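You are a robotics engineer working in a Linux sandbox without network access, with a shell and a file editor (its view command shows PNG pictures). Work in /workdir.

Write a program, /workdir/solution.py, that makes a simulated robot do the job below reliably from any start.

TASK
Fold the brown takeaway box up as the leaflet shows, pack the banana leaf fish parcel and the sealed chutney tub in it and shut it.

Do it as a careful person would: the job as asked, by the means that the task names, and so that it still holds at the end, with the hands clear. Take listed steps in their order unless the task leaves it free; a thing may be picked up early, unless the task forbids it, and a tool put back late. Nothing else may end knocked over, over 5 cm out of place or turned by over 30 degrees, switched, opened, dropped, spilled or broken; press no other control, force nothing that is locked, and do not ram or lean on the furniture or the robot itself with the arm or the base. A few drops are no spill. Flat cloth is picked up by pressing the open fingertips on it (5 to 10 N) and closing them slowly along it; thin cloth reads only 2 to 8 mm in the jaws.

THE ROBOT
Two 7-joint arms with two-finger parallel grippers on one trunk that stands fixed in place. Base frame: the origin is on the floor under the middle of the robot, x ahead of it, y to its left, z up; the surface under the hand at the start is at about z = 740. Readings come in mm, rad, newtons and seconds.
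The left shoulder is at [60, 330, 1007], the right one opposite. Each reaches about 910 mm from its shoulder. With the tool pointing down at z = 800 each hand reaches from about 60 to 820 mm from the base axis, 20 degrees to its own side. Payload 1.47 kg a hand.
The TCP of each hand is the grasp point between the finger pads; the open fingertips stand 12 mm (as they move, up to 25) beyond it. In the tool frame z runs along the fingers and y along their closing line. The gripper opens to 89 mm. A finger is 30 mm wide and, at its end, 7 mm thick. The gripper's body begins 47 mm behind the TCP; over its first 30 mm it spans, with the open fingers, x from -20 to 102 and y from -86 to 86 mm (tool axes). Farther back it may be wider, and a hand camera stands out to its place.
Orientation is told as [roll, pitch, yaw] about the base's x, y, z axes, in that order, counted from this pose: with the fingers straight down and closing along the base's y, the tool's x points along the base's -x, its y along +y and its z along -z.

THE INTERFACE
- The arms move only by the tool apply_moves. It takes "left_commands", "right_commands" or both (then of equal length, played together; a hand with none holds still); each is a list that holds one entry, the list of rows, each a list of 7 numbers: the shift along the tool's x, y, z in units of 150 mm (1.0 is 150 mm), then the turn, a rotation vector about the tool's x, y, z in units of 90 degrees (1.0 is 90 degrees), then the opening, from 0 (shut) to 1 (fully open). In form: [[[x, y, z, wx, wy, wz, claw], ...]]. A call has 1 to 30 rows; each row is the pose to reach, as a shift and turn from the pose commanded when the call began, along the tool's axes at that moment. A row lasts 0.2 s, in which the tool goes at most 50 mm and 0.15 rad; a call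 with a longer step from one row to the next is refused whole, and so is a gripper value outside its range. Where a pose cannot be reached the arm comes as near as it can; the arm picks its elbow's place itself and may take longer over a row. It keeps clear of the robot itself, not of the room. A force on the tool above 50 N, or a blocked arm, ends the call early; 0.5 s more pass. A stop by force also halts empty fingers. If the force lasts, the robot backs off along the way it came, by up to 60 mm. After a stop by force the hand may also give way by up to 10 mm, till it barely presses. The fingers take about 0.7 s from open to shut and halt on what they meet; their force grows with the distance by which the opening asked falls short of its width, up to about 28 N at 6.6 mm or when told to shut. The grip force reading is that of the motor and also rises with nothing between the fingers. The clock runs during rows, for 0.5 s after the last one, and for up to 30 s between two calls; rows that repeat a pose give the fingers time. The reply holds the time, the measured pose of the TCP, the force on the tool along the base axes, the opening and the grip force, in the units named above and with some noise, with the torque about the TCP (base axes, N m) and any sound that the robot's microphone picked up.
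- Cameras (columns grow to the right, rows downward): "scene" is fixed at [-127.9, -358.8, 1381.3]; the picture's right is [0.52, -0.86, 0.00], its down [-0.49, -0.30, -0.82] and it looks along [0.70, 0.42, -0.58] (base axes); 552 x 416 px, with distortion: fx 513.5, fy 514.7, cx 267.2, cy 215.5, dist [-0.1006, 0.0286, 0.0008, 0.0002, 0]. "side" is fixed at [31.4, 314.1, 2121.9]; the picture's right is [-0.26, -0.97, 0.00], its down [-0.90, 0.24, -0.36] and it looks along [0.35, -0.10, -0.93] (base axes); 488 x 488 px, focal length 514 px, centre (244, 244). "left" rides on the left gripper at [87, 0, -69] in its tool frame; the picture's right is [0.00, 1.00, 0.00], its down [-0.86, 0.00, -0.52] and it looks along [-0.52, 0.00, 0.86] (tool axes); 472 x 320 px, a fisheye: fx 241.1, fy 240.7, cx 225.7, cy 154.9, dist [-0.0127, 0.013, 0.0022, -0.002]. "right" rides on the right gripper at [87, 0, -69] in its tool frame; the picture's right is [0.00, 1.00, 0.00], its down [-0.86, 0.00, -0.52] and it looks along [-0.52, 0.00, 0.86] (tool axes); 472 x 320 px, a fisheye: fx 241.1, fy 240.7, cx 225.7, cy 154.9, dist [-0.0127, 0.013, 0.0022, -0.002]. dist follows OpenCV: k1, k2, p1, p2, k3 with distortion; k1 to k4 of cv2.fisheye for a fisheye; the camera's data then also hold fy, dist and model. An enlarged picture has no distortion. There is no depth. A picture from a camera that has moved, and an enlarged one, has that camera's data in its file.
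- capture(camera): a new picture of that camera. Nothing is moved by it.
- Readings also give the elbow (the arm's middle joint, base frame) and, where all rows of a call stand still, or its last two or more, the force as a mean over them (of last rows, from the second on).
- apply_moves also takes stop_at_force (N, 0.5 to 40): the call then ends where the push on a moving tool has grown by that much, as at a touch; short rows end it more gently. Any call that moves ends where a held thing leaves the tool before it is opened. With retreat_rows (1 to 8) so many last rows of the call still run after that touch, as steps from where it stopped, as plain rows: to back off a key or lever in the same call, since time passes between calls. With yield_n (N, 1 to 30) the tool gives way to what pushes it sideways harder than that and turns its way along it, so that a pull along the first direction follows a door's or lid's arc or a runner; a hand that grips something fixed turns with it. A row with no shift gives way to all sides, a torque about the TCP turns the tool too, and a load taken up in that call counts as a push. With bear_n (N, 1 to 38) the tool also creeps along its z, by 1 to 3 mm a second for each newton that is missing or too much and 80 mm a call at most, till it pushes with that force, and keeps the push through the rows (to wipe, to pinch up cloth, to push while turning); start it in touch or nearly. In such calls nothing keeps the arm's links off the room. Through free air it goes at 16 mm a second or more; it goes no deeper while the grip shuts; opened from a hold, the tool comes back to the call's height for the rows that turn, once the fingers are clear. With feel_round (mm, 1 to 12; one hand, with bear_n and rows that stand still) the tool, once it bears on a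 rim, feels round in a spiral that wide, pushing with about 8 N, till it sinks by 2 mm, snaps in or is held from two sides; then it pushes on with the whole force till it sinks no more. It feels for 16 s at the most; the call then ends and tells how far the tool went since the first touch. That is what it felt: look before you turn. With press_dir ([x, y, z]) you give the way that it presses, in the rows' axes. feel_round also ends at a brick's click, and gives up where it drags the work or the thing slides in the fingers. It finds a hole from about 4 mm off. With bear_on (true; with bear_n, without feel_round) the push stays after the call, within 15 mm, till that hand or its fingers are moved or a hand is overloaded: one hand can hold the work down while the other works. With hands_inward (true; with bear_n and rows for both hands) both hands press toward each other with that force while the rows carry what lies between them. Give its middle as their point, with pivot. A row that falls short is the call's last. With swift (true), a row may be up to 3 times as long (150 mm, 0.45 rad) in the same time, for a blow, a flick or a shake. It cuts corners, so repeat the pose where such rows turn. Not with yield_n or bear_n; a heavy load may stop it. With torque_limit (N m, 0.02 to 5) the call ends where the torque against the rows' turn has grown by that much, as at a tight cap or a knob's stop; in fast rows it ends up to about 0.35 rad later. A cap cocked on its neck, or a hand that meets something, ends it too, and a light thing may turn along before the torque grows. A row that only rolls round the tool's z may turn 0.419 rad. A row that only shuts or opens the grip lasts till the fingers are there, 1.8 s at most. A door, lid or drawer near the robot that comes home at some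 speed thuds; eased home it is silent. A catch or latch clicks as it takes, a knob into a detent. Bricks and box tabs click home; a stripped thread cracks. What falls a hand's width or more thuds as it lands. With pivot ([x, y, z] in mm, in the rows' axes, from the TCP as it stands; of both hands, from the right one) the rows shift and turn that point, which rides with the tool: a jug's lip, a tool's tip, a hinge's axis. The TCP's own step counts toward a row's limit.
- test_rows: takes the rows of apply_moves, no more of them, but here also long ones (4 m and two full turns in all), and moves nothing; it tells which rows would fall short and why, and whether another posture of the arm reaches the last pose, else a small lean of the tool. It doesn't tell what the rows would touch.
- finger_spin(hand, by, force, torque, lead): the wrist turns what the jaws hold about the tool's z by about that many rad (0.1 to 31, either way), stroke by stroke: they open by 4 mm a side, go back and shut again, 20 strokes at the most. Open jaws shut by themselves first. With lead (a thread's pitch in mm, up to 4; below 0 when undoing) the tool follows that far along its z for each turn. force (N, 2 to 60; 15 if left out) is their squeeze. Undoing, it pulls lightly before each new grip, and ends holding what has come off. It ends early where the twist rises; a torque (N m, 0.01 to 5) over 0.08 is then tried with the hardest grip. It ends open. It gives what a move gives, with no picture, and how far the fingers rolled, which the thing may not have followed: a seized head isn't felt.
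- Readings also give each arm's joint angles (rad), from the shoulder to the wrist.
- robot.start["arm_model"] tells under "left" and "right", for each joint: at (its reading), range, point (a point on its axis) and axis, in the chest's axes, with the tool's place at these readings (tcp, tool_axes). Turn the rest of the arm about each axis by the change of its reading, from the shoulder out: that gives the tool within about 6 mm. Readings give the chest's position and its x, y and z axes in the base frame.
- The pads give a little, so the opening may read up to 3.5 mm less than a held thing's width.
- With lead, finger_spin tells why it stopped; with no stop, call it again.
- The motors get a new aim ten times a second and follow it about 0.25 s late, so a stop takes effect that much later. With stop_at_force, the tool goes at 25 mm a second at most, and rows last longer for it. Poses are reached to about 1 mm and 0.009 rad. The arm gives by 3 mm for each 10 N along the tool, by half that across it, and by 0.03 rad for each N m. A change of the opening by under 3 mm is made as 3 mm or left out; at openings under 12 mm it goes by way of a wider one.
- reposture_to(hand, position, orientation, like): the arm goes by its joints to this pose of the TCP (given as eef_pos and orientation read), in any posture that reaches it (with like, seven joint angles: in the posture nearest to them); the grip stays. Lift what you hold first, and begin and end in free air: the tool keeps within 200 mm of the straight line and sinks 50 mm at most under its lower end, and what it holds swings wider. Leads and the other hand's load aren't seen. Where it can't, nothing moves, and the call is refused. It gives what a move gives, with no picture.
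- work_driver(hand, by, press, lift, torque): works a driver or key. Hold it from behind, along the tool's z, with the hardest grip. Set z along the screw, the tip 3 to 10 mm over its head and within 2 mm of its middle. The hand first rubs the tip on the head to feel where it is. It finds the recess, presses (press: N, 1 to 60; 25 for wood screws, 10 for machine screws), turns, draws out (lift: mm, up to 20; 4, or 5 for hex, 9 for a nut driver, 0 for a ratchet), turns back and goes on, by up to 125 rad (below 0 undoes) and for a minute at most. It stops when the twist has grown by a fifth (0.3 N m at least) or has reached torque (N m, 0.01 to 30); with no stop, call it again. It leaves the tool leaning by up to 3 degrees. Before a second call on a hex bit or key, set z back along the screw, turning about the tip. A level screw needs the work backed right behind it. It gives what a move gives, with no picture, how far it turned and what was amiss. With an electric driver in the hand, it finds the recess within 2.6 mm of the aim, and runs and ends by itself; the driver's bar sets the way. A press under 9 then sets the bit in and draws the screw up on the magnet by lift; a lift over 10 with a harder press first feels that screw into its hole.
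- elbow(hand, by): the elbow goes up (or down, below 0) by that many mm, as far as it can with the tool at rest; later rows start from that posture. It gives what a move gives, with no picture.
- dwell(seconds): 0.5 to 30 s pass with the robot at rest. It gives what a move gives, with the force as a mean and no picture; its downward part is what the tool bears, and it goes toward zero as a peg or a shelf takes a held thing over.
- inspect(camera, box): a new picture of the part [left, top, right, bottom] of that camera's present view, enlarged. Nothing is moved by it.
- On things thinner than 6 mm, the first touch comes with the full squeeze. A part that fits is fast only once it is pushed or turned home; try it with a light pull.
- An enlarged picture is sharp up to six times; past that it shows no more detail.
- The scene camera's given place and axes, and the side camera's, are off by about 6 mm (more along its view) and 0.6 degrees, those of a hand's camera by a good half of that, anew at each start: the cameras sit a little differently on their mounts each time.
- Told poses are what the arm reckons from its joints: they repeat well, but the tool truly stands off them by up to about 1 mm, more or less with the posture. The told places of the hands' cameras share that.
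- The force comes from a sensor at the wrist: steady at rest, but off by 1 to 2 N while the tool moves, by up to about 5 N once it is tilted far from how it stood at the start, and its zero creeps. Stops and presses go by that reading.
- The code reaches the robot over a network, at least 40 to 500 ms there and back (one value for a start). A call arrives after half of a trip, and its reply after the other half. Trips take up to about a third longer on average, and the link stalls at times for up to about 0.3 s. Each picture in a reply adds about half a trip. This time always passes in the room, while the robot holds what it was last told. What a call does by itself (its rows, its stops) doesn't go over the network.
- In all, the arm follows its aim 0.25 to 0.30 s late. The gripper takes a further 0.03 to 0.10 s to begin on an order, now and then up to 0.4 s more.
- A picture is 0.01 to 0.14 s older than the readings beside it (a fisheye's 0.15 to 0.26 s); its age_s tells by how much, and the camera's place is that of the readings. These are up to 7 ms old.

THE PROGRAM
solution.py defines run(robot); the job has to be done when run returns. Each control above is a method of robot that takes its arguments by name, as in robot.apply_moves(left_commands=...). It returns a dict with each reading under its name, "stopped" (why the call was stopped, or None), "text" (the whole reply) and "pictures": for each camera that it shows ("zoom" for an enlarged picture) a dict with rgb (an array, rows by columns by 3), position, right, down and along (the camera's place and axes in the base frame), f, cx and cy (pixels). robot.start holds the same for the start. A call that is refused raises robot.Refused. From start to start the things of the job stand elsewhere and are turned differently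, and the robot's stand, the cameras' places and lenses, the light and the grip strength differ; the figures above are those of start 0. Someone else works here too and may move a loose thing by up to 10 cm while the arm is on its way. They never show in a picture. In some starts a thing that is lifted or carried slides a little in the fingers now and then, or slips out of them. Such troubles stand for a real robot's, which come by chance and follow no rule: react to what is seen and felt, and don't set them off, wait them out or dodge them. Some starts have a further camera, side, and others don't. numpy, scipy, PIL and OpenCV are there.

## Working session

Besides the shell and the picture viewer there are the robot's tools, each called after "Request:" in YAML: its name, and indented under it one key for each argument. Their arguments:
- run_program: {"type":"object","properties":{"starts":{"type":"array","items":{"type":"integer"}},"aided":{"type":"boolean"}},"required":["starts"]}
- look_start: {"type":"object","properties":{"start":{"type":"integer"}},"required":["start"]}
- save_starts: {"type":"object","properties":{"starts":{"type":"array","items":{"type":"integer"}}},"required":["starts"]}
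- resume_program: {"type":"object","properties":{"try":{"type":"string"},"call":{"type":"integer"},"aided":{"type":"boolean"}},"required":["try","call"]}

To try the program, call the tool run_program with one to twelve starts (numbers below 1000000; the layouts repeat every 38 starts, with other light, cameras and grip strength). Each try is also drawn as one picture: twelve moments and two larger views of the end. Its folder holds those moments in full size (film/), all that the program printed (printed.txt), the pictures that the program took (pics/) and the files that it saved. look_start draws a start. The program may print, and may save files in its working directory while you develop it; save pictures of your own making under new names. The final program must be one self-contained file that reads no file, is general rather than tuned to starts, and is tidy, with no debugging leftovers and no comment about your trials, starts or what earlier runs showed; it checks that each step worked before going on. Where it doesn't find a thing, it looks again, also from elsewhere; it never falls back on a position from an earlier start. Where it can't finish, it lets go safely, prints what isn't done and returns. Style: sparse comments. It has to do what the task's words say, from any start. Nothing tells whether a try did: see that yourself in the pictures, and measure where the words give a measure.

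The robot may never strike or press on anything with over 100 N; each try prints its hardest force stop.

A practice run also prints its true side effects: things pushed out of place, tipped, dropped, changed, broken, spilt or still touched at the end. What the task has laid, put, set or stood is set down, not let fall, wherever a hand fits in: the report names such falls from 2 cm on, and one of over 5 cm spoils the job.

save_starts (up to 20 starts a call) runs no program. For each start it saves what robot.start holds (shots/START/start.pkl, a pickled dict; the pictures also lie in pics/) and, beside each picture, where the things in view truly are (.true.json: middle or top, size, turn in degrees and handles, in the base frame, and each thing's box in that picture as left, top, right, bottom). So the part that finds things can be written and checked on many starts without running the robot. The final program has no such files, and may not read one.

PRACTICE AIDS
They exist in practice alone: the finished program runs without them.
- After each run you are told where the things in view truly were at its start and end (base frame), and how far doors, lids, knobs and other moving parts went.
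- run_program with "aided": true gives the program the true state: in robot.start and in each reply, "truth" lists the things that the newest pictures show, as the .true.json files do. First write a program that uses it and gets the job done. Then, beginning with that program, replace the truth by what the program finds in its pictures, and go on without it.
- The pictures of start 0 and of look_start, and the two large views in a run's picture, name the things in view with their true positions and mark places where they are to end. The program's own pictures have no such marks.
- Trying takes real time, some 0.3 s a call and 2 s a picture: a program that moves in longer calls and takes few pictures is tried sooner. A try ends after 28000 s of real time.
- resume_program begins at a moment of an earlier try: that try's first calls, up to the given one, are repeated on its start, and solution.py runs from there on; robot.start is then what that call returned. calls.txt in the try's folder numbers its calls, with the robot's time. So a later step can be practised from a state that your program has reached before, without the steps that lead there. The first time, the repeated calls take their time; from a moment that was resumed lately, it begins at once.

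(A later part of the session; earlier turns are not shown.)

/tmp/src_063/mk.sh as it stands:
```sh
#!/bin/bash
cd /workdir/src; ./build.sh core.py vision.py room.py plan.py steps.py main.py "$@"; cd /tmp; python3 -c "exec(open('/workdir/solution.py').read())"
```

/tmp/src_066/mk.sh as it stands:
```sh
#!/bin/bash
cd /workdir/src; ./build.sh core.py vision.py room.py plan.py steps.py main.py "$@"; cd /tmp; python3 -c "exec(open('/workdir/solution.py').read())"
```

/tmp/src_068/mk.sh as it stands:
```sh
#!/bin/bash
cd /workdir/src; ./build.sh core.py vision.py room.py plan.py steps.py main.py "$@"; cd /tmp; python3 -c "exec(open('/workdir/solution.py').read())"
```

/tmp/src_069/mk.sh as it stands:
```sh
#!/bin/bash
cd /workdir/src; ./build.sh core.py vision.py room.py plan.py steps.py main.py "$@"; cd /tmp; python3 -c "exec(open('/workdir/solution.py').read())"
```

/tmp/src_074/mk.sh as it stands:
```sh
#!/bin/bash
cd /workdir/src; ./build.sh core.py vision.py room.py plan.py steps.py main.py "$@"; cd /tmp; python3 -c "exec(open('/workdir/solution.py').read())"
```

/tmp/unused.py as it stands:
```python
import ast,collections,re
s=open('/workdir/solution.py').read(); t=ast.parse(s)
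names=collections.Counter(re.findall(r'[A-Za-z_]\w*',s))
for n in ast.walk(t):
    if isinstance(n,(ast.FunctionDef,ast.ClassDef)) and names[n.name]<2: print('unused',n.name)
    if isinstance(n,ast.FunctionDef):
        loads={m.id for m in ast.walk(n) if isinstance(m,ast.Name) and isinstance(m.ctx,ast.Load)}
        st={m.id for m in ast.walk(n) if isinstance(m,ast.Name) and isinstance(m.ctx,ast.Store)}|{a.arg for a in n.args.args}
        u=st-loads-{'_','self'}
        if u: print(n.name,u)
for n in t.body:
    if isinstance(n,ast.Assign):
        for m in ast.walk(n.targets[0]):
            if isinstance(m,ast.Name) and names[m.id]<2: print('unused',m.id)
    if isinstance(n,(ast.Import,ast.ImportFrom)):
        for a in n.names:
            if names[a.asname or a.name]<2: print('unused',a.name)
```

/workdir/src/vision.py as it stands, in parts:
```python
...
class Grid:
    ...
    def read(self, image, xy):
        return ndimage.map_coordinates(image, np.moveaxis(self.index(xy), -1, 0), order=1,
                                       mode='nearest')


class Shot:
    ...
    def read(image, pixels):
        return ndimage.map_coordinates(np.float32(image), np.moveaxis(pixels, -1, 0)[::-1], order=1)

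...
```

```bash
cd /workdir; python3 - <<'E'
import glob,re
for f in sorted(glob.glob('runs/0[67]*/log.txt')):
    L=open(f).read().split('\n')
    for i,l in enumerate(L):
        if 'set_down' not in l: continue
        m=re.search(r'R\[([^\]]*)\] F\[([^\]]*)\] w([\d.]+) g(\d+)',l)
        if not m: continue
        p=[float(x) for x in m.group(1).split()]
        last='set_down' not in L[i+1]
        if last and ((p[0]<0 and (p[2]>10.5 or p[2]<6)) or (p[0]>0 and p[2]>17)):
            print(f)
            for k in L[i-7:i+1]: print('    ',re.sub(r' +',' ',k)[:150])
E
```

```text
runs/062_start45/log.txt
      704 pick:1167<pack:1203 R[212.4 93.9 9.2] F[-0.1 -0.3 0.6] w48.5 g10 
      706 pick:1169<pack:1203 R[212.7 93.8 51.1] F[-0.2 -0. -0.9] w48.5 g10 
      712 pack:1209<attempt:1234 R[175.2 -10.1 50.9] F[-0.1 -0.1 -0.6] w48.5 g10 
      714 pack:1209<attempt:1234 R[175.1 -10.3 80.6] F[-0.2 -0.2 -0.8] w48.5 g10 
      718 pack:1209<attempt:1234 R[-35.7 4.1 80.2] F[-0.3 -0. -0.8] w48.5 g10 
      721 set_down:1180<pack:1211 R[-36. 4.4 29.4] F[-0.1 -0.1 -0.9] w48.5 g10 
      725 set_down:1180<pack:1211 R[-36.4 4.3 8.3] F[ 0.1 -0. 0.6] w48.5 g11 
      728 set_down:1183<pack:1211 R[-35.3 4.4 91.8] F[-0.2 -0.2 0.4] w66.0 g0 
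runs/062_start45/log.txt
      773 pick:1167<pack:1203 R[297.3 50.2 15.5] F[-0.4 -0.2 0.5] w50.2 g19 
      775 pick:1169<pack:1203 R[297.4 49.9 57.4] F[-0.4 0. -0.5] w50.2 g18 
      777 pack:1209<attempt:1234 R[175.3 -10. 56.9] F[-0.4 0.1 -0.3] w50.2 g18 
      779 pack:1209<attempt:1234 R[175.7 -10.5 87.1] F[-0.3 -0. -0.4] w50.2 g18 
      782 pack:1209<attempt:1234 R[45.6 4.8 87.3] F[-0.2 -0.2 -0.2] w50.2 g19 
      786 set_down:1180<pack:1211 R[46.1 5.1 29.8] F[-0.3 -0.1 -0.2] w50.2 g19 
      789 set_down:1180<pack:1211 R[45.4 5.4 14.5] F[-0.2 -0. 0.5] w50.2 g19 
      792 set_down:1183<pack:1211 R[45.8 4.7 97.2] F[-0.2 -0.4 -0.2] w66.0 g0 
runs/062_start46/log.txt
      656 pick:1167<pack:1203 R[216.6 4.7 9.4] F[-0.9 0.5 0.2] w48.3 g10 
      658 pick:1169<pack:1203 R[216.4 3.5 50.9] F[-0.9 -0.1 -1. ] w48.3 g10 
      660 pack:1209<attempt:1234 R[174.2 -9.3 50.9] F[-0.9 0.1 -1. ] w48.3 g10 
      662 pack:1209<attempt:1234 R[174.4 -9.8 81.1] F[-0.7 0.1 -0.9] w48.3 g10 
      666 pack:1209<attempt:1234 R[-36.6 5.1 81.3] F[-1. 0.2 -0.7] w48.3 g10 
      669 set_down:1180<pack:1211 R[-36.5 4.9 30. ] F[-1.2 -0. -0.8] w48.3 g10 
      674 set_down:1180<pack:1211 R[-37. 5.4 8.1] F[-0.6 -0.1 0.1] w48.3 g10 
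      676 set_down:1183<pack:1211 R[-36.4 4.6 91.9] F[-0.8 -0.3 0. ] w65.9 g0 
runs/062_start46/log.txt
      721 pick:1167<pack:1203 R[268.5 86.7 17.1] F[-0.8 0.1 0.6] w50.6 g19 
      724 pick:1169<pack:1203 R[268.7 86.5 59. ] F[-0.8 0.1 -0.3] w50.6 g19 
      726 pack:1209<attempt:1234 R[175.1 -10.4 58.1] F[-0.9 -0.2 -0.7] w50.6 g18 
      728 pack:1209<attempt:1234 R[175.3 -10.2 87.8] F[-0.9 0.1 -0.6] w50.6 g18 
      731 pack:1209<attempt:1234 R[45.3 4.4 87.9] F[-0.9 0.1 -0.5] w50.6 g18 
      734 set_down:1180<pack:1211 R[45.1 5. 30.4] F[-1. 0.1 -0.4] w50.6 g18 
      738 set_down:1180<pack:1211 R[45.2 5.2 16. ] F[-0.7 -0.1 0.3] w50.6 g18 
      740 set_down:1183<pack:1211 R[45.3 4.8 99.3] F[-0.8 0.1 -0.2] w66.6 g0 
runs/062_start48/log.txt
      678 pick:1167<pack:1203 R[276.1 -83.6 9.9] F[ 0.1 -0.6 1.8] w48.3 g10 
      680 pick:1169<pack:1203 R[276. -84.3 51. ] F[ 0.2 0.1 -0.9] w48.3 g10 
      682 pack:1209<attempt:1234 R[175. -9.5 51.3] F[ 0.3 -0.2 -0.8] w48.3 g10 
      684 pack:1209<attempt:1234 R[174.6 -9. 81.2] F[ 0.2 -0. -0.8] w48.3 g10 
      688 pack:1209<attempt:1234 R[-36.1 5.7 82. ] F[ 0.3 -0. -0.7] w48.3 g10 
      691 set_down:1180<pack:1211 R[-36.1 6.7 31.1] F[ 0.1 0.2 -0.6] w48.3 g10 
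      695 set_down:1180<pack:1211 R[-36.5 5.9 8.9] F[0.3 0.2 0.7] w48.3 g10 
      698 set_down:1183<pack:1211 R[-35.6 6. 92.1] F[ 0.1 -0.1 0.5] w66.4 g0 
runs/062_start48/log.txt
      743 pick:1167<pack:1203 R[262.5 11.4 16.3] F[0. 0.1 0.7] w50.0 g18 
      745 pick:1169<pack:1203 R[262.3 11.2 58.2] F[0.1 0.3 0. ] w50.0 g19 
      747 pack:1209<attempt:1234 R[174.9 -9.3 58.2] F[ 0. 0.1 -0.1] w50.0 g18 
      749 pack:1209<attempt:1234 R[175. -9.6 87.6] F[ 0. 0.1 -0.1] w50.0 g18 
      752 pack:1209<attempt:1234 R[45.1 5.5 88. ] F[0.2 0.4 0.1] w50.0 g18 
      755 set_down:1180<pack:1211 R[45. 5.6 29.2] F[0. 0.2 0. ] w50.0 g19 
      758 set_down:1180<pack:1211 R[45.2 5.3 15.5] F[-0. 0.4 0.6] w50.0 g18 
      761 set_down:1183<pack:1211 R[45.5 5.1 99. ] F[0.1 0.2 0.5] w65.9 g0 
runs/062_start49/log.txt
      705 pick:1167<pack:1203 R[299. 122.9 9.6] F[ 1. -1.2 2.6] w48.3 g12 
      707 pick:1169<pack:1203 R[298.9 122. 50.5] F[ 0.8 -0.4 -1.3] w48.3 g12 
      712 pack:1209<attempt:1234 R[174.1 -8.3 50.9] F[ 1.1 -0.4 -1.3] w48.3 g12 
      715 pack:1209<attempt:1234 R[174.2 -9.3 80.5] F[ 0.9 -0.4 -1.3] w48.3 g12 
      718 pack:1209<attempt:1234 R[-36.1 6.6 80.9] F[ 1.1 -0.2 -1.5] w48.3 g12 
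      722 set_down:1180<pack:1211 R[-36.6 6.8 29.7] F[ 0.9 -0.5 -1.1] w48.3 g11 
      726 set_down:1180<pack:1211 R[-36.5 7.8 8.7] F[ 0.9 -0.5 0.3] w48.3 g12 
      729 set_down:1183<pack:1211 R[-36.3 6.8 91.6] F[ 1.2 -0.4 -0.2] w65.9 g0 
runs/062_start49/log.txt
      776 pick:1167<pack:1203 R[202.3 138.6 16.3] F[ 0.8 -0.3 0.3] w49.9 g16 
      778 pick:1169<pack:1203 R[202.1 138.1 58.3] F[ 0.9 -0.4 -0.5] w49.9 g16 
      782 pack:1209<attempt:1234 R[174.7 -11. 57.8] F[ 1. -0.2 -0.6] w49.9 g16 
      784 pack:1209<attempt:1234 R[174.8 -10.8 87.4] F[ 0.7 -0.1 -0.6] w49.9 g16 
      786 pack:1209<attempt:1234 R[44.4 4.1 87.1] F[ 0.8 -0.1 -0.5] w49.9 g16 
      790 set_down:1180<pack:1211 R[44.3 4.3 29.7] F[ 0.7 -0.3 -0.4] w49.9 g16 
      794 set_down:1180<pack:1211 R[44.5 4.7 15.4] F[ 0.7 -0.4 0.4] w49.9 g16 
      796 set_down:1183<pack:1211 R[44.8 3.9 98.9] F[ 0.8 -0.4 0. ] w65.9 g0 
runs/062_start50/log.txt
      669 pick:1167<pack:1203 R[237.4 162.8 9.6] F[-0.4 -0.8 0.8] w48.1 g12 
      672 pick:1169<pack:1203 R[237.1 162.6 51.8] F[-0.3 -0.6 -1.1] w48.1 g12 
      676 pack:1209<attempt:1234 R[174.5 -10.3 50.8] F[-0.3 -0.4 -0.8] w48.1 g12 
      678 pack:1209<attempt:1234 R[174.3 -10.4 80.5] F[-0.4 -0.4 -1. ] w48.1 g12 
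      682 pack:1209<attempt:1234 R[-36.5 5. 81. ] F[-0.3 -0.7 -0.9] w48.1 g12 
      685 set_down:1180<pack:1211 R[-36.7 4.6 30.3] F[-0.4 -0.6 -1.1] w48.1 g12 
      689 set_down:1180<pack:1211 R[-37.1 5.4 8.3] F[-0.5 -0.2 -0.1] w48.1 g12 
      692 set_down:1183<pack:1211 R[-36.3 4.4 91.4] F[ 0. -0.6 0.1] w65.6 g0 
runs/062_start50/log.txt
      738 pick:1167<pack:1203 R[332.6 160.6 15.9] F[-0.2 -0.6 0.5] w50.5 g18 
      740 pick:1169<pack:1203 R[333.3 160.8 58.5] F[-0.3 -0.5 -0.6] w50.5 g18 
      744 pack:1209<attempt:1234 R[176. -10.7 57.8] F[-0.1 -0.6 -0.3] w50.5 g18 
      746 pack:1209<attempt:1234 R[175.1 -10.7 88.1] F[-0.1 -0.6 -0.4] w50.5 g18 
      749 pack:1209<attempt:1234 R[45.1 3.6 87.9] F[ 0. -0.4 -0.2] w50.5 g18 
      753 set_down:1180<pack:1211 R[44.9 4.5 29.6] F[-0.4 -0.5 -0.1] w50.5 g18 
      756 set_down:1180<pack:1211 R[45.5 4.7 14.9] F[-0.4 -0.4 0.4] w50.5 g18 
      759 set_down:1183<pack:1211 R[45.1 4. 98.3] F[-0.1 -0.5 0. ] w66.4 g0 
runs/062_start51/log.txt
      723 pick:1167<pack:1203 R[194.6 15.8 9. ] F[0.3 0.5 1.8] w48.7 g8 
      725 pick:1169<pack:1203 R[194.8 16.1 51.3] F[ 0.4 0.4 -0.6] w48.7 g7 
      727 pack:1209<attempt:1234 R[175.3 -10.6 50.6] F[-0.3 0.1 -0.6] w48.7 g8 
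      730 pack:1209<attempt:1234 R[174.9 -10.6 80.6] F[ 0.1 0.6 -0.6] w48.7 g7 
      733 pack:1209<attempt:1234 R[-36.1 6. 79.9] F[-0.2 0.5 -0.5] w48.7 g8 
      736 set_down:1180<pack:1211 R[-35.9 5.7 29.1] F[-0.3 0.4 -0.3] w48.7 g7 
      741 set_down:1180<pack:1211 R[-35.7 5.8 8. ] F[0.3 0.3 1. ] w48.7 g8 
      744 set_down:1183<pack:1211 R[-35.5 5.6 91. ] F[0.2 0.5 0.8] w65.5 g0 
runs/062_start51/log.txt
      849 pick:1167<pack:1203 R[213.3 55.3 15.5] F[0.1 0.4 0.3] w50.4 g19 
      851 pick:1169<pack:1203 R[213. 55.9 57.1] F[-0.4 0.3 -0.2] w50.4 g19 
      854 pack:1209<attempt:1234 R[175.3 -10.4 57.4] F[-0.2 -0.3 -0.1] w50.4 g19 
      856 pack:1209<attempt:1234 R[175. -10.4 86.8] F[-0.2 -0.1 -0.4] w50.4 g19 
      859 pack:1209<attempt:1234 R[44.9 4.3 86.7] F[-0.3 0.3 0. ] w50.4 g19 
      862 set_down:1180<pack:1211 R[45.2 4.2 28.9] F[-0.1 0.2 -0.2] w50.4 g19 
      866 set_down:1180<pack:1211 R[45.1 4.8 14.3] F[-0.6 -0. 0.3] w50.4 g19 
      869 set_down:1183<pack:1211 R[44.7 4.1 97.4] F[-0.3 -0.4 -0.2] w66.4 g0 
runs/062_start52/log.txt
      694 pick:1167<pack:1203 R[228.4 112.9 9.6] F[-0.2 -1.8 2.5] w48.3 g11 
      696 pick:1169<pack:1203 R[228.7 112.3 50.8] F[-0.1 -1.3 -0.8] w48.3 g10 
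      702 pack:1209<attempt:1234 R[174.8 -9.9 51.1] F[-0.4 -1.2 -1.2] w48.3 g10 
      704 pack:1209<attempt:1234 R[174.6 -10.1 80.7] F[-0.4 -1.2 -1.1] w48.3 g10 
      708 pack:1209<attempt:1234 R[-36. 4.3 80.9] F[ 0. -1.2 -1.2] w48.3 g10 
      711 set_down:1180<pack:1211 R[-37. 4.6 29.7] F[-0.1 -1.1 -0.9] w48.3 g10 
      716 set_down:1180<pack:1211 R[-36.6 4.8 8.5] F[-0.4 -0.8 0.1] w48.3 g10 
      718 set_down:1183<pack:1211 R[-36.5 4.9 92.6] F[-0.5 -1. -0.1] w65.9 g0 
runs/062_start52/log.txt
      767 pick:1167<pack:1203 R[314.5 70.9 14.4] F[-0.6 -1. 0.2] w49.9 g18 
      769 pick:1169<pack:1203 R[314.2 70.8 56.4] F[-0.2 -1.2 -0.4] w49.9 g18 
      772 pack:1209<attempt:1234 R[176.3 -9.9 56.4] F[-0.5 -0.8 -0.4] w49.9 g19 
      775 pack:1209<attempt:1234 R[176.2 -9.7 85.5] F[-0.3 -1.2 -0.6] w49.9 g18 
      777 pack:1209<attempt:1234 R[46.1 5.4 85.1] F[-0.4 -1.3 -0.8] w49.9 g18 
      781 set_down:1180<pack:1211 R[45.9 5.3 29.6] F[-0.1 -1.4 -0.4] w49.9 g18 
      785 set_down:1180<pack:1211 R[45.7 6.3 13.5] F[-0.1 -1.2 0. ] w49.9 g18 
      787 set_down:1183<pack:1211 R[46.1 4.7 96.2] F[-0.2 -1.5 -0.3] w65.9 g0 
runs/062_start54/log.txt
      763 pick:1167<pack:1203 R[211.9 34.3 9.5] F[ 0.2 -0. 1.3] w48.4 g10 
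      766 pick:1169<pack:1203 R[212.4 35.1 51.6] F[ 0.2 -0.2 -1.4] w48.4 g9 
      769 pack:1209<attempt:1234 R[174.1 -9.9 51.3] F[ 0.3 -0.3 -1. ] w48.4 g10 
      771 pack:1209<attempt:1234 R[173.5 -10.6 81.3] F[ 0. -0.3 -1.1] w48.4 g9 
      775 pack:1209<attempt:1234 R[-37. 4.5 82.1] F[-0.1 -0.5 -1.2] w48.4 g9 
      778 set_down:1180<pack:1211 R[-37.5 4.2 30.9] F[ 0.3 -0.2 -1.1] w48.4 g9 
      783 set_down:1180<pack:1211 R[-37.6 3.9 8.9] F[ 0.1 -0.7 0.4] w48.4 g9 
      786 set_down:1183<pack:1211 R[-37.6 3.8 92.2] F[ 0.1 -0.2 -0.2] w66.4 g0 
runs/062_start54/log.txt
      841 pick:1167<pack:1203 R[270.6 -37. 15. ] F[-0.1 0.3 0.7] w50.4 g18 
      843 pick:1169<pack:1203 R[270.5 -37.9 56.8] F[ 0. 0. -0.6] w50.4 g18 
      846 pack:1209<attempt:1234 R[174.4 -10.7 56.6] F[ 0.4 0.2 -0.4] w50.4 g18 
      848 pack:1209<attempt:1234 R[174.5 -10.9 86.6] F[ 0.4 -0.3 -0.4] w50.4 g18 
      851 pack:1209<attempt:1234 R[44.4 4.5 87.6] F[-0. -0.1 0. ] w50.4 g18 
      855 set_down:1180<pack:1211 R[45. 4. 28.5] F[ 0.1 -0. -0.1] w50.4 g18 
      859 set_down:1180<pack:1211 R[44.9 4.3 14.4] F[ 0.1 -0.4 0.5] w50.4 g18 
      862 set_down:1183<pack:1211 R[45.1 3.8 97.3] F[-0.1 0.2 0.2] w66.4 g0 
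runs/062_start55/log.txt
      690 pick:1167<pack:1203 R[289.2 -84.3 9. ] F[-0.2 -0. 0.3] w49.0 g9 
      692 pick:1169<pack:1203 R[289.3 -84.5 50.5] F[-0.1 -0.4 -2. ] w49.0 g9 
      696 pack:1209<attempt:1234 R[174. -8.5 51.6] F[ 0.1 -0.7 -1.8] w49.0 g8 
      698 pack:1209<attempt:1234 R[174.3 -9.1 81.1] F[-0. -0.3 -1.5] w49.0 g8 
      702 pack:1209<attempt:1234 R[-37.1 6.8 81.8] F[ 0.6 -0.2 -2.2] w49.0 g9 
      705 set_down:1180<pack:1211 R[-37.3 6.9 31.3] F[-0.2 -0.3 -1.8] w49.0 g9 
      710 set_down:1180<pack:1211 R[-36.7 5.6 8.2] F[ 0.2 -0.2 0. ] w49.0 g8 
      713 set_down:1183<pack:1211 R[-35.9 5. 91.1] F[ 0.1 -0.5 -0.8] w66.3 g0 
runs/062_start55/log.txt
      758 pick:1167<pack:1203 R[384.7 -77.3 16.1] F[-0.2 -0.5 -0.9] w50.3 g16 
      760 pick:1169<pack:1203 R[384. -77.6 58.4] F[-0.2 -0.2 -1.6] w50.3 g17 
      765 pack:1209<attempt:1234 R[174.8 -9.9 56.8] F[ 0.2 -0.9 -1.6] w50.3 g16 
      767 pack:1209<attempt:1234 R[174.8 -10.2 87.2] F[ 0.2 -0.5 -1.5] w50.3 g17 
      769 pack:1209<attempt:1234 R[44.4 4.7 86.3] F[ 0.2 -0.6 -1.6] w50.3 g16 
      773 set_down:1180<pack:1211 R[45.1 5.1 28.4] F[ 0.9 -0.5 -1.7] w50.3 g17 
      776 set_down:1180<pack:1211 R[44.9 5.5 15.2] F[-0. -0.3 -1. ] w50.3 g17 
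      779 set_down:1183<pack:1211 R[44.8 4.5 98. ] F[ 0.6 -0.5 -1.2] w66.3 g0 
runs/063_start56/log.txt
      682 pick:1181<pack:1217 R[205.7 108.1 9.3] F[ 0.8 -0.2 2.5] w48.5 g11 
      684 pick:1183<pack:1217 R[206.1 107.5 50.9] F[ 0.2 0.5 -1.4] w48.5 g10 
      689 pack:1223<attempt:1248 R[176.1 -10. 50.8] F[ 0.1 0.3 -1.2] w48.5 g11 
      691 pack:1223<attempt:1248 R[174.9 -10.2 81.2] F[ 0.1 0.1 -1.2] w48.5 g10 
      694 pack:1223<attempt:1248 R[-35.7 5.5 80.8] F[ 0. 0.1 -1.1] w48.5 g11 
      698 set_down:1194<pack:1225 R[-35.8 5.4 29.5] F[-0.2 0.2 -1.4] w48.5 g11 
      702 set_down:1194<pack:1225 R[-35.8 5.9 8.4] F[-0.3 0.7 0.1] w48.5 g10 
      705 set_down:1197<pack:1225 R[-35.3 5.5 91.4] F[ 0.2 0.4 -0.2] w66.0 g0 
runs/063_start56/log.txt
      749 pick:1181<pack:1217 R[293.1 68.2 16.2] F[0.1 0.4 0.1] w50.5 g19 
      751 pick:1183<pack:1217 R[293.5 68. 58.3] F[-0.1 0.4 -0.6] w50.5 g19 
      754 pack:1223<attempt:1248 R[175. -11.6 58.3] F[ 0.1 0.3 -0.5] w50.5 g19 
      756 pack:1223<attempt:1248 R[175.3 -11.3 88.4] F[-0.2 0.1 -0.4] w50.5 g19 
      758 pack:1223<attempt:1248 R[44.6 4.3 87.2] F[ 0.2 0.4 -0.6] w50.5 g20 
      762 set_down:1194<pack:1225 R[45.3 3.5 30.1] F[ 0.1 0.5 -0.1] w50.5 g19 
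      765 set_down:1194<pack:1225 R[45.2 4.4 15.2] F[-0.1 0.2 0.3] w50.5 g19 
      768 set_down:1197<pack:1225 R[45.3 4. 98. ] F[ 0.2 0.2 -0.3] w66.0 g0 
runs/063_start57/log.txt
      671 pick:1181<pack:1217 R[200.2 68.4 9.2] F[ 0.1 -0.6 2.4] w48.4 g10 
      673 pick:1183<pack:1217 R[199.4 67.9 50.5] F[ 0.1 -0. -1.1] w48.4 g10 
      675 pack:1223<attempt:1248 R[174.7 -11.8 50. ] F[ 0.1 0.1 -1.4] w48.4 g10 
      678 pack:1223<attempt:1248 R[174.6 -10.9 80.2] F[ 0.1 0.2 -1.6] w48.4 g10 
      681 pack:1223<attempt:1248 R[-36.1 3.5 80.3] F[ 0. 0. -1.3] w48.4 g10 
      684 set_down:1194<pack:1225 R[-36.3 3.4 29.5] F[ 0. 0. -1.3] w48.4 g10 
      689 set_down:1194<pack:1225 R[-36. 3.7 8.3] F[ 0.4 -0.1 0.1] w48.4 g10 
      691 set_down:1197<pack:1225 R[-36.2 3.6 91.5] F[-0. -0.2 -0.2] w66.0 g0 
runs/063_start57/log.txt
      740 pick:1181<pack:1217 R[195.7 -26.3 16.9] F[0. 0.3 0.5] w50.8 g18 
      742 pick:1183<pack:1217 R[195.9 -26.2 58.5] F[ 0.1 -0.1 -0.8] w50.8 g18 
      744 pack:1223<attempt:1248 R[174.4 -10.4 58.1] F[ 0.2 -0.2 -0.5] w50.8 g18 
      746 pack:1223<attempt:1248 R[174.7 -10.7 87.9] F[ 0. 0. -0.5] w50.8 g18 
      748 pack:1223<attempt:1248 R[44.7 4.5 88.5] F[-0.2 -0.1 -0.6] w50.8 g18 
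      752 set_down:1194<pack:1225 R[44.8 4.4 29.9] F[-0.1 -0.3 -0.9] w50.8 g18 
      755 set_down:1194<pack:1225 R[44.8 4.8 15.8] F[-0.1 -0.1 -0.5] w50.8 g18 
      758 set_down:1197<pack:1225 R[45.4 4.1 98.2] F[-0.1 -0.1 -0.3] w66.4 g0 
runs/063_start58/log.txt
      802 pick:1181<pack:1217 R[198.1 -25.3 9.5] F[ 0.8 -0.5 1.1] w48.8 g9 
      804 pick:1183<pack:1217 R[198. -26.4 51. ] F[ 1.4 -0.8 -0.9] w48.4 g10 
      809 pack:1223<attempt:1248 R[174.9 -8.8 51.1] F[ 1.4 -1.1 -1.2] w48.4 g9 
      811 pack:1223<attempt:1248 R[175.3 -9.5 81.1] F[ 1.5 -1.2 -1. ] w48.4 g10 
      815 pack:1223<attempt:1248 R[-36.2 5.7 81.1] F[ 1.6 -0.8 -1.1] w48.4 g10 
      819 set_down:1194<pack:1225 R[-36. 5.5 30. ] F[ 1.1 -1.4 -0.9] w48.4 g10 
      824 set_down:1194<pack:1225 R[-36.2 5.8 8.5] F[ 1.3 -0.7 0.2] w48.4 g10 
      826 set_down:1197<pack:1225 R[-36.4 5.3 92.3] F[ 1.3 -0.9 0.2] w66.4 g0 
< truncated lines 208-992 >
...1] w48.3 g10 
      754 pick:1213<pack:1248 R[206.1 109.6 50.9] F[ 0. 0. -1.3] w48.3 g10 
      760 pack:1254<attempt:1279 R[176.2 -10.5 50.6] F[-0.4 0.2 -1.2] w48.3 g10 
      762 pack:1254<attempt:1279 R[176.1 -10. 80.2] F[-0.1 0.1 -1.1] w48.3 g10 
      766 pack:1254<attempt:1279 R[-35. 5.5 79.8] F[-0.3 0.1 -0.9] w48.3 g10 
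      769 set_down:1224<pack:1256 R[-35. 6. 29.2] F[-0.1 0.1 -1. ] w48.3 g10 
      773 set_down:1224<pack:1256 R[-34.6 5.9 7.7] F[-0.8 0.2 -0.1] w48.3 g10 
      776 set_down:1227<pack:1256 R[-34.5 5.9 91.6] F[-0.1 0.1 0.1] w66.5 g0 
runs/073_start3058/log.txt
      824 pick:1211<pack:1248 R[291.5 69.5 16. ] F[-0.3 -0. 0.4] w49.9 g18 
      826 pick:1213<pack:1248 R[291.6 69. 57.3] F[-0.3 0.3 -0.4] w49.9 g19 
      829 pack:1254<attempt:1279 R[176.1 -10.1 57.2] F[-0.1 -0.1 -0.3] w49.9 g18 
      831 pack:1254<attempt:1279 R[175.9 -9.8 87.3] F[-0.3 -0. -0.5] w49.9 g18 
      834 pack:1254<attempt:1279 R[46.3 5. 87.1] F[-0.2 -0.1 -0.2] w49.9 g19 
      838 set_down:1224<pack:1256 R[46.3 5.2 29.7] F[-0.1 -0.1 -0.5] w49.9 g18 
      841 set_down:1224<pack:1256 R[46.1 5.7 14.6] F[-0.3 0.1 0.6] w49.9 g18 
      844 set_down:1227<pack:1256 R[46.6 4.4 97.4] F[-0.1 -0.1 0. ] w66.0 g0 
runs/073_start3060/log.txt
      776 pick:1211<pack:1248 R[195.7 -23.3 8.9] F[-0.2 0.8 0.2] w48.2 g11 
      778 pick:1213<pack:1248 R[195.8 -24.4 50.6] F[-0.3 0.7 -1.3] w48.2 g10 
      783 pack:1254<attempt:1279 R[175.9 -10.3 50.6] F[-0.2 0.5 -1.3] w48.2 g10 
      785 pack:1254<attempt:1279 R[175.3 -10.1 80. ] F[-0.4 0.5 -1.5] w48.2 g10 
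      788 pack:1254<attempt:1279 R[-35.6 5.5 79.1] F[-0.4 0.6 -1.4] w48.2 g10 
      792 set_down:1224<pack:1256 R[-35. 6. 28.8] F[-0.5 0.6 -1.1] w48.2 g10 
      796 set_down:1224<pack:1256 R[-35.1 6. 13.4] F[-0.3 0.7 -1.2] w48.2 g10 
      798 set_down:1227<pack:1256 R[-34.9 5.5 96.6] F[-0.3 0.6 -0.3] w65.9 g0 
runs/073_start3060/log.txt
      848 pick:1211<pack:1248 R[290. -10.9 15. ] F[-0.2 0.6 0.1] w50.0 g18 
      851 pick:1213<pack:1248 R[290. -11. 57.] F[-0. 0.3 -1. ] w50.0 g18 
      853 pack:1254<attempt:1279 R[175.3 -10.1 57.3] F[-0.1 0.5 -0.8] w50.0 g18 
      856 pack:1254<attempt:1279 R[175.1 -10.4 87. ] F[-0.1 0.5 -0.8] w50.0 g18 
      858 pack:1254<attempt:1279 R[45.1 5.1 87.2] F[-0.2 0.6 -0.5] w50.0 g18 
      862 set_down:1224<pack:1256 R[44.4 4.6 29.5] F[-0.2 0.6 -0.5] w50.0 g18 
      866 set_down:1224<pack:1256 R[45.2 4.6 14. ] F[-0.2 0.8 0. ] w50.0 g18 
      869 set_down:1227<pack:1256 R[45.5 4.3 97.2] F[-0.1 0.6 -0.2] w65.9 g0 
runs/073_start3062/log.txt
      764 pick:1211<pack:1248 R[186.8 -89.8 10.4] F[0.3 0.3 1.4] w48.6 g9 
      766 pick:1213<pack:1248 R[187. -90.3 52.1] F[ 0.1 0.4 -0.8] w48.6 g9 
      770 pack:1254<attempt:1279 R[173.9 -9.8 52.3] F[ 0.2 0.5 -1.3] w48.6 g9 
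      772 pack:1254<attempt:1279 R[174.4 -10.5 81.8] F[ 0.4 0.5 -0.8] w48.6 g9 
      776 pack:1254<attempt:1279 R[-36.8 3.6 82.5] F[ 0.3 0.6 -0.8] w48.6 g9 
      779 set_down:1224<pack:1256 R[-37.1 4. 29.2] F[ 0.1 -0. -0.7] w48.6 g9 
      784 set_down:1224<pack:1256 R[-36.7 4.8 9.2] F[0.5 0.6 0.6] w48.6 g9 
      786 set_down:1227<pack:1256 R[-36.4 4.6 92.8] F[ 0. 0.4 -0.1] w66.5 g0 
runs/073_start3062/log.txt
      865 pick:1211<pack:1248 R[284.2 -77.9 15.7] F[-0. 0.6 0.3] w50.5 g16 
      868 pick:1213<pack:1248 R[283.5 -77.6 57.9] F[-0. 0.6 -0.4] w50.5 g16 
      870 pack:1254<attempt:1279 R[175.2 -11. 57.4] F[ 0.2 0.5 -0.3] w50.5 g16 
      872 pack:1254<attempt:1279 R[174.7 -11. 87.3] F[-0.3 0.3 -0.5] w50.5 g16 
      875 pack:1254<attempt:1279 R[44.7 3.8 87.9] F[ 0.3 0.6 -0.5] w50.5 g16 
      879 set_down:1224<pack:1256 R[44.4 4.3 29.8] F[-0.2 0.9 -0.2] w50.5 g16 
      882 set_down:1224<pack:1256 R[44.9 4.4 14.7] F[-0.2 0.8 0.6] w50.5 g17 
      885 set_down:1227<pack:1256 R[45.3 3.9 98.7] F[-0. 0.7 -0.5] w66.1 g0 
runs/073_start3068/log.txt
      768 pick:1211<pack:1248 R[ 246.9 -107.7 9.4] F[ 1. -1.4 0.7] w48.5 g10 
      770 pick:1213<pack:1248 R[ 246.7 -108. 50.6] F[ 0.7 -1.4 -1.4] w48.5 g10 
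      773 pack:1254<attempt:1279 R[175.5 -9.6 51. ] F[ 0.8 -1.4 -1.2] w48.5 g10 
      775 pack:1254<attempt:1279 R[174.6 -10.6 80.4] F[ 0.7 -1.4 -1.4] w48.5 g10 
      778 pack:1254<attempt:1279 R[-35.7 4.5 80.6] F[ 0.6 -1.2 -1.2] w48.5 g10 
      782 set_down:1224<pack:1256 R[-36. 4.5 29.5] F[ 0.7 -1.4 -1.3] w48.5 g10 
      786 set_down:1224<pack:1256 R[-36.4 4.3 8.6] F[ 0.7 -1.3 -0.2] w48.5 g10 
      788 set_down:1227<pack:1256 R[-36.4 4.1 92.4] F[ 0.9 -1.5 -0.2] w66.0 g0 
runs/073_start3068/log.txt
      834 pick:1211<pack:1248 R[189.1 -28.2 15.8] F[ 0.7 -1.5 0.3] w50.4 g18 
      836 pick:1213<pack:1248 R[188.6 -29. 57.8] F[ 0.9 -1.3 -0.6] w50.4 g18 
      838 pack:1254<attempt:1279 R[175.2 -10.1 57.5] F[ 0.6 -1.2 -0.7] w50.4 g18 
      840 pack:1254<attempt:1279 R[175.3 -10.6 87.7] F[ 0.8 -1.1 -0.7] w50.4 g18 
      843 pack:1254<attempt:1279 R[45. 4. 87.9] F[ 0.8 -1.4 -0.6] w50.4 g18 
      846 set_down:1224<pack:1256 R[45.2 4.5 29.6] F[ 0.7 -1.4 -0.5] w50.4 g18 
      850 set_down:1224<pack:1256 R[45.1 5.1 14.8] F[ 0.6 -1.1 -0.1] w50.4 g18 
      852 set_down:1227<pack:1256 R[45.2 4.8 98.3] F[ 0.8 -1.3 -0.3] w66.5 g0 
runs/073_start3070/log.txt
      716 pick:1211<pack:1248 R[213.2 -36.3 9.8] F[ 0. -0.6 3. ] w48.4 g10 
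      718 pick:1213<pack:1248 R[213.1 -36.5 51. ] F[-0.3 -0. -0.8] w48.4 g10 
      720 pack:1254<attempt:1279 R[175.1 -8.7 50.4] F[-0.1 0. -0.7] w48.4 g10 
      722 pack:1254<attempt:1279 R[175.3 -9.3 81. ] F[-0.3 -0. -0.8] w48.4 g10 
      726 pack:1254<attempt:1279 R[-35.9 6.9 81.2] F[-0.3 0.1 -0.6] w48.4 g10 
      729 set_down:1224<pack:1256 R[-35.6 6.8 30.2] F[-0.5 0. -0.7] w48.4 g10 
      733 set_down:1224<pack:1256 R[-36.1 7. 9. ] F[-0.3 -0. 0.6] w48.4 g10 
      736 set_down:1227<pack:1256 R[-36.1 7.2 92. ] F[-0.1 0. 0.3] w66.3 g0 
runs/073_start3070/log.txt
      781 pick:1211<pack:1248 R[188.1 54.2 15.7] F[-0.3 0.1 0.7] w50.3 g18 
      783 pick:1213<pack:1248 R[188.1 54.2 57.8] F[-0.4 0.1 -0.3] w50.3 g18 
      785 pack:1254<attempt:1279 R[173.8 -10.3 57.2] F[-0.2 0.1 -0.2] w50.3 g19 
      787 pack:1254<attempt:1279 R[173.9 -9.8 87.3] F[-0.2 0.2 0. ] w50.3 g19 
      790 pack:1254<attempt:1279 R[44.1 5.3 88.5] F[-0.3 0.2 -0.1] w50.3 g19 
      793 set_down:1224<pack:1256 R[44.1 5.5 29.7] F[-0.6 0.3 0. ] w50.3 g19 
      797 set_down:1224<pack:1256 R[43.9 5.7 14.9] F[-0.4 0. 0.8] w50.3 g19 
      799 set_down:1227<pack:1256 R[44.2 5.7 98.2] F[0.1 0.3 0.4] w66.3 g0 
runs/074_start4000/log.txt
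      804 _move:1450<pick:1211 R[253. -66.1 8.6] F[-0.1 0.7 0. ] w48.3 g12 
      806 _move:1450<pick:1213 R[252.6 -65.6 50.9] F[-0. 0.4 -1.4] w48.3 g11 
      808 _move:1450<pack:1254 R[175. -10. 50.8] F[-0.1 0.4 -1.5] w48.3 g12 
      810 _move:1450<pack:1254 R[174.9 -10.1 80.8] F[-0.1 0.4 -1.3] w48.3 g11 
      814 _move:1450<pack:1254 R[-36.1 5.1 80.4] F[-0.2 0.3 -1.2] w48.3 g12 
      817 set_down:1224<pack:1256 R[-36.4 4.5 29.4] F[-0.1 0.6 -1.2] w48.3 g11 
      822 set_down:1224<pack:1256 R[-36.2 5.3 8. ] F[-0. 0.4 0. ] w48.3 g12 
      824 _move:1450<set_down:1227 R[-36.3 4.1 92.1] F[-0.4 0.9 -0.1] w66.0 g0 
runs/074_start4000/log.txt
      929 _move:1450<pick:1211 R[224.4 9.8 15.2] F[-0. 0.4 0. ] w50.3 g16 
      931 _move:1450<pick:1213 R[223.9 9.8 56.9] F[-0.2 0.4 -0.7] w50.3 g17 
      933 _move:1450<pack:1254 R[174.4 -9.8 57.5] F[-0.2 0.2 -0.5] w50.3 g17 
      935 _move:1450<pack:1254 R[174.6 -10.1 87.9] F[-0.1 0.2 -0.8] w50.3 g17 
      938 _move:1450<pack:1254 R[44.3 5.8 87.6] F[-0.2 0.3 -0.8] w50.3 g17 
      942 set_down:1224<pack:1256 R[44.4 5.6 29.7] F[-0. 0.4 -0.7] w50.3 g17 
      945 set_down:1224<pack:1256 R[43.9 6. 13.6] F[-0.1 0.4 -0.6] w50.3 g16 
      948 _move:1450<set_down:1227 R[45. 4.9 96.4] F[ 0.2 0.4 -0.5] w66.0 g0 
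runs/074_start4001/log.txt
      777 _move:1450<pick:1211 R[205.8 20. 9.1] F[-0.5 -0.5 1.7] w48.4 g10 
      779 _move:1450<pick:1213 R[205.9 18.8 50.4] F[-0.1 -0.6 -1.1] w48.4 g10 
      782 _move:1450<pack:1254 R[175.2 -10.9 50.6] F[ 0. -0.6 -1. ] w48.4 g10 
      784 _move:1450<pack:1254 R[174.6 -10.6 80.3] F[ 0. -0.6 -1. ] w48.4 g9 
      788 _move:1450<pack:1254 R[-35.5 3.7 80.2] F[-0.1 -0.7 -1.2] w48.4 g10 
      791 set_down:1224<pack:1256 R[-35.8 4.1 29.2] F[ 0. -0.6 -1.1] w48.4 g10 
      795 set_down:1224<pack:1256 R[-35.9 3.8 9.1] F[ 0.1 -0.8 -1. ] w48.4 g10 
      798 _move:1450<set_down:1227 R[-35.8 3.8 93.3] F[ 0. -0.6 0.1] w66.0 g0 
runs/074_start4001/log.txt
      903 _move:1450<pick:1211 R[189.3 23.5 15.9] F[-0.1 -0.5 0.4] w50.0 g18 
      905 _move:1450<pick:1213 R[189.4 23.5 57.4] F[-0.3 -0.8 -0.2] w50.0 g18 
      907 _move:1450<pack:1254 R[176.2 -8.6 56.8] F[-0.1 -0.5 -0.4] w50.0 g19 
      909 _move:1450<pack:1254 R[175.5 -8.7 86.9] F[-0.2 -0.4 -0.5] w50.0 g18 
      911 _move:1450<pack:1254 R[45.8 6.7 87.4] F[-0.2 -0.5 -0.4] w50.0 g19 
      915 set_down:1224<pack:1256 R[45.8 6.4 29.1] F[-0.1 -0.4 -0.3] w50.0 g18 
      918 set_down:1224<pack:1256 R[45.7 6.7 18.9] F[-0.2 -0.5 0.3] w50.0 g19 
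      920 _move:1450<set_down:1227 R[ 45.4 6.1 102.1] F[-0.2 -0.6 -0.3] w66.0 g0 
runs/074_start4002/log.txt
      766 _move:1450<pick:1211 R[241.9 179.3 10. ] F[-0. -1.5 2.3] w48.0 g12 
      768 _move:1450<pick:1213 R[242.1 179.3 51.3] F[-0.3 -1. -1.7] w48.0 g12 
      773 _move:1450<pack:1254 R[175.4 -10. 50.8] F[-0.2 -0.6 -1.9] w48.0 g12 
      775 _move:1450<pack:1254 R[175.1 -10.2 80.8] F[-0.3 -0.6 -1.9] w48.0 g12 
      778 _move:1450<pack:1254 R[-35.8 5.6 81.3] F[-0.3 -0.8 -1.6] w48.0 g12 
      782 set_down:1224<pack:1256 R[-35.8 5.3 30.6] F[-0.5 -0.7 -1.5] w48.0 g12 
      786 set_down:1224<pack:1256 R[-36.2 5.9 9. ] F[-0.3 -0.7 -0.3] w48.0 g12 
      789 _move:1450<set_down:1227 R[-35.7 4.7 92. ] F[-0.4 -0.4 -0.5] w65.6 g0 
runs/074_start4003/log.txt
      825 _move:1450<pick:1211 R[178. -5.7 9.4] F[-0. 0.3 0.8] w48.5 g9 
      827 _move:1450<pick:1213 R[177.8 -5.9 51.1] F[-0.3 0.6 -1.3] w48.5 g9 
      829 _move:1450<pack:1254 R[175. -8.6 51.2] F[-0.1 0.1 -0.6] w48.5 g10 
      831 _move:1450<pack:1254 R[174.8 -9.2 81.1] F[ 0.1 0.4 -0.8] w48.5 g9 
      834 _move:1450<pack:1254 R[-35.9 6.6 80.8] F[-0.1 0.4 -1.2] w48.5 g9 
      837 set_down:1224<pack:1256 R[-36.5 6.3 30. ] F[-0.1 0.2 -0.3] w48.5 g9 
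      842 set_down:1224<pack:1256 R[-36.3 6.7 5.6] F[-0.1 -0.5 1.7] w48.5 g9 
      845 _move:1450<set_down:1227 R[-35.8 6.5 88.4] F[-0.2 0.3 0.1] w66.3 g0 
runs/074_start4003/log.txt
      946 _move:1450<pick:1211 R[210.5 81.3 17.4] F[0. 0.1 0.4] w50.8 g18 
      948 _move:1450<pick:1213 R[210.1 80.9 59. ] F[ 0.1 0.2 -0.1] w50.8 g18 
      951 _move:1450<pack:1254 R[175.7 -9.5 58.9] F[-0.4 0.5 -0.4] w50.8 g19 
      953 _move:1450<pack:1254 R[175.9 -9.5 88.6] F[ 0. 0.5 -0.2] w50.8 g19 
      956 _move:1450<pack:1254 R[45.9 6.3 88.2] F[ 0.4 -0.1 -0.6] w50.8 g18 
      960 set_down:1224<pack:1256 R[45.4 6.3 30.1] F[-0. 0.2 -0.1] w50.8 g19 
      963 set_down:1224<pack:1256 R[45.5 6.6 16.3] F[0.2 0.6 0.6] w50.8 g19 
      965 _move:1450<set_down:1227 R[46.1 6.6 99.9] F[-0.2 0.6 0.2] w66.3 g0 
runs/074_start4004/log.txt
      884 _move:1450<pick:1211 R[308.6 69.9 15.8] F[-0.8 0. 0.9] w50.0 g16 
      886 _move:1450<pick:1213 R[308.7 69.6 57.4] F[-0.6 0.1 0.3] w50.0 g16 
      890 _move:1450<pack:1254 R[174.1 -9.6 58. ] F[-0.7 -0.1 0.3] w50.0 g16 
      892 _move:1450<pack:1254 R[173.9 -9.3 87.4] F[-0.7 0.1 0.4] w50.0 g16 
      896 _move:1450<pack:1254 R[-45.6 5.7 88.5] F[-0.5 -0.1 0.4] w50.0 g16 
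      900 set_down:1224<pack:1256 R[-45.8 5.8 30.7] F[-0.8 0. 0.2] w50.0 g17 
      904 set_down:1224<pack:1256 R[-46.1 6.2 14.7] F[-0.8 0.2 0.6] w50.0 g16 
      906 _move:1450<set_down:1227 R[-45.9 5.5 97.5] F[-0.6 0.1 0.7] w66.0 g0 
runs/074_start4005/log.txt
      833 _move:1450<pick:1211 R[302.6 69.7 8.2] F[0.2 0.1 0. ] w48.0 g10 
      835 _move:1450<pick:1213 R[303. 70. 50.] F[-0.2 -0.2 -1.3] w48.0 g10 
      839 _move:1450<pack:1254 R[174.5 -10.6 49.9] F[-0.1 0.1 -1.2] w48.0 g10 
      842 _move:1450<pack:1254 R[174.4 -10.1 79.9] F[-0.3 0. -1.4] w48.0 g10 
      845 _move:1450<pack:1254 R[-36.5 5.4 80.3] F[ 0. 0.1 -1.3] w48.0 g10 
      848 set_down:1224<pack:1256 R[-36.2 5.6 28.7] F[ 0. 0.1 -1.3] w48.0 g10 
      853 set_down:1224<pack:1256 R[-36.3 5.4 10.6] F[-0.1 -0.2 -0.3] w48.0 g11 
      855 _move:1450<set_down:1227 R[-36.7 5.4 93.7] F[-0.1 0.1 -0.6] w65.6 g0 
runs/074_start4005/log.txt
      966 _move:1450<pick:1211 R[394.5 88.2 15.7] F[-0.2 -0.2 0. ] w49.9 g19 
      968 _move:1450<pick:1213 R[394.8 88.3 57.6] F[ 0.1 -0.2 -0.9] w49.9 g18 
      973 _move:1450<pack:1254 R[173.3 -10.3 58.4] F[ 0.4 -0.3 -0.6] w49.9 g18 
      975 _move:1450<pack:1254 R[173.7 -10.2 88.2] F[-0.1 -0.4 -0.6] w49.9 g19 
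      978 _move:1450<pack:1254 R[43.2 5.1 88.8] F[ 0.1 -0.4 -0.4] w49.9 g18 
      982 set_down:1224<pack:1256 R[43.6 5.3 30.9] F[-0.1 -0.3 -0.6] w49.9 g18 
      985 set_down:1224<pack:1256 R[43.7 5.1 14.8] F[0. 0. 0.3] w49.9 g18 
      988 _move:1450<set_down:1227 R[43.7 5. 97.4] F[ 0. -0.7 -0.2] w65.9 g0 
runs/074_start4006/log.txt
      829 _move:1450<pick:1211 R[176.8 -15.5 9.3] F[ 0.5 -0.4 0.4] w48.1 g12 
      831 _move:1450<pick:1213 R[176.6 -15.5 50.9] F[ 0.1 -0.3 -1.4] w48.1 g12 
      833 _move:1450<pack:1254 R[175. -10.2 51.1] F[ 0.1 -0.4 -1.3] w48.1 g12 
      836 _move:1450<pack:1254 R[175. -10.2 81.2] F[ 0.5 -0.4 -1.5] w48.1 g12 
      839 _move:1450<pack:1254 R[-36. 4.6 81. ] F[ 0.3 -0.3 -1.4] w48.1 g12 
      842 set_down:1224<pack:1256 R[-36.4 4.7 29.9] F[ 0.4 0. -1.3] w48.1 g12 
      848 set_down:1224<pack:1256 R[-36. 4.9 3.6] F[ 0.1 -0.4 -1.2] w48.1 g12 
      850 _move:1450<set_down:1227 R[-36.2 4.6 87.1] F[ 0.5 -0.6 -0.5] w65.5 g0 
runs/074_start4006/log.txt
      963 _move:1450<pick:1211 R[247. -1. 16.3] F[ 0.5 -0.8 0.2] w50.4 g18 
      965 _move:1450<pick:1213 R[246.6 -1.4 58.1] F[ 0.4 -0.6 -0.7] w50.4 g19 
      968 _move:1450<pack:1254 R[174.1 -10. 58.3] F[ 0.3 -0.7 -0.4] w50.4 g19 
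      970 _move:1450<pack:1254 R[174.4 -10.3 88.4] F[ 0.6 -0.5 -0.5] w50.4 g19 
      973 _move:1450<pack:1254 R[44.6 4.8 88.8] F[ 0.6 -0.5 -0.4] w50.4 g19 
      976 set_down:1224<pack:1256 R[44. 5.2 31.1] F[ 0.4 -0.5 -0.7] w50.4 g18 
      980 set_down:1224<pack:1256 R[43.5 5.4 15.4] F[ 0.4 -0.4 -0.1] w50.4 g19 
      983 _move:1450<set_down:1227 R[44.2 4.8 98.1] F[ 0.7 -0.8 -0.3] w66.4 g0 
runs/074_start4007/log.txt
      758 _move:1450<pick:1211 R[268.5 -74.9 9.2] F[-0.2 0.1 -0.1] w48.0 g12 
      760 _move:1450<pick:1213 R[268. -75.1 50.6] F[ 0.1 -0. -1.6] w48.0 g12 
      764 _move:1450<pack:1254 R[176.5 -9.4 50.3] F[ 0.3 -0.2 -1.9] w48.0 g13 
      766 _move:1450<pack:1254 R[176.1 -10. 80.5] F[ 0. 0.1 -1.8] w48.0 g12 
      769 _move:1450<pack:1254 R[-34.4 6. 79.9] F[ 0.1 -0.1 -1.5] w48.0 g12 
      772 set_down:1224<pack:1256 R[-34.7 6.2 28.4] F[ 0.3 0.1 -1.4] w48.0 g12 
      777 set_down:1224<pack:1256 R[-34.8 6.6 8. ] F[-0.1 -0.1 -0.3] w48.0 g12 
      779 _move:1450<set_down:1227 R[-34.7 6.8 91.2] F[ 0.2 -0.5 -0.2] w66.0 g0 
```

```bash
cd /workdir; python3 - <<'E'
import glob,re
for f in sorted(glob.glob('runs/0[67]*/log.txt')):
    L=open(f).read().split('\n'); seq=[]
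    for l in L:
        m=re.search(r'R\[([^\]]*)\] F\[([^\]]*)\] w([\d.]+) g(\d+)',l)
        if not m or 'set_down' not in l: continue
        p=[float(x) for x in m.group(1).split()]; F=[float(x) for x in m.group(2).split()]
        if float(m.group(3))<60: seq.append((p[2],F[2],float(m.group(3)),int(m.group(4)))); x=p[0]
        elif seq:
            z=seq[-1][0]
            if (seq[-1][2]<49.5 and (z>10.5 or z<6)) or (seq[-1][2]>=49.5 and z>17): print(f[5:-8],round(x),seq)
            seq=[]
E
```

```text
063_start62 -35 [(29.2, -0.9, 47.7, 11), (12.9, 0.2, 47.7, 11)]
063_start62 44 [(30.1, -0.2, 50.1, 18), (22.3, 0.7, 50.1, 17)]
072_start3026 -36 [(29.0, -0.9, 48.3, 9), (10.9, 0.5, 49.0, 9)]
073_start3060 -35 [(28.8, -1.1, 48.2, 10), (13.4, -1.2, 48.2, 10)]
074_start4001 46 [(29.1, -0.3, 50.0, 18), (18.9, 0.3, 50.0, 19)]
074_start4003 -36 [(30.0, -0.3, 48.5, 9), (5.6, 1.7, 48.5, 9)]
074_start4005 -36 [(28.7, -1.3, 48.0, 10), (10.6, -0.3, 48.0, 11)]
074_start4006 -36 [(29.9, -1.3, 48.1, 12), (3.6, -1.2, 48.1, 12)]
```

```bash
cd /workdir; src/mk.sh; wc -l solution.py; awk 'length>100' solution.py; python3 /tmp/unused.py; grep -n "truth\|open(\|pickle\|print(" solution.py; cp solution.py /tmp/solution_075.py; cat /tmp/ends.py
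```

```text
1312 solution.py
1282:                print(f'{name}: {trouble}')
1312:        print('Not done:', ', '.join(name for name, *_ in steps))
import sys,glob,cv2,numpy as np
ims=[]
for d in sorted(glob.glob('/workdir/runs/%s_*'%sys.argv[1])):
    p=sorted(glob.glob(d+'/pics/*left.png'))
    im=np.hstack([cv2.imread(q)[20:260,86:386] for q in p[-2:]])
    cv2.putText(im,d.split('_')[-1],(5,18),0,.6,(0,255,255),2); ims.append(im)
while len(ims)%3: ims.append(ims[0]*0)
cv2.imwrite('/tmp/a.png',np.vstack([np.hstack(ims[i:i+3]) for i in range(0,len(ims),3)]))
```

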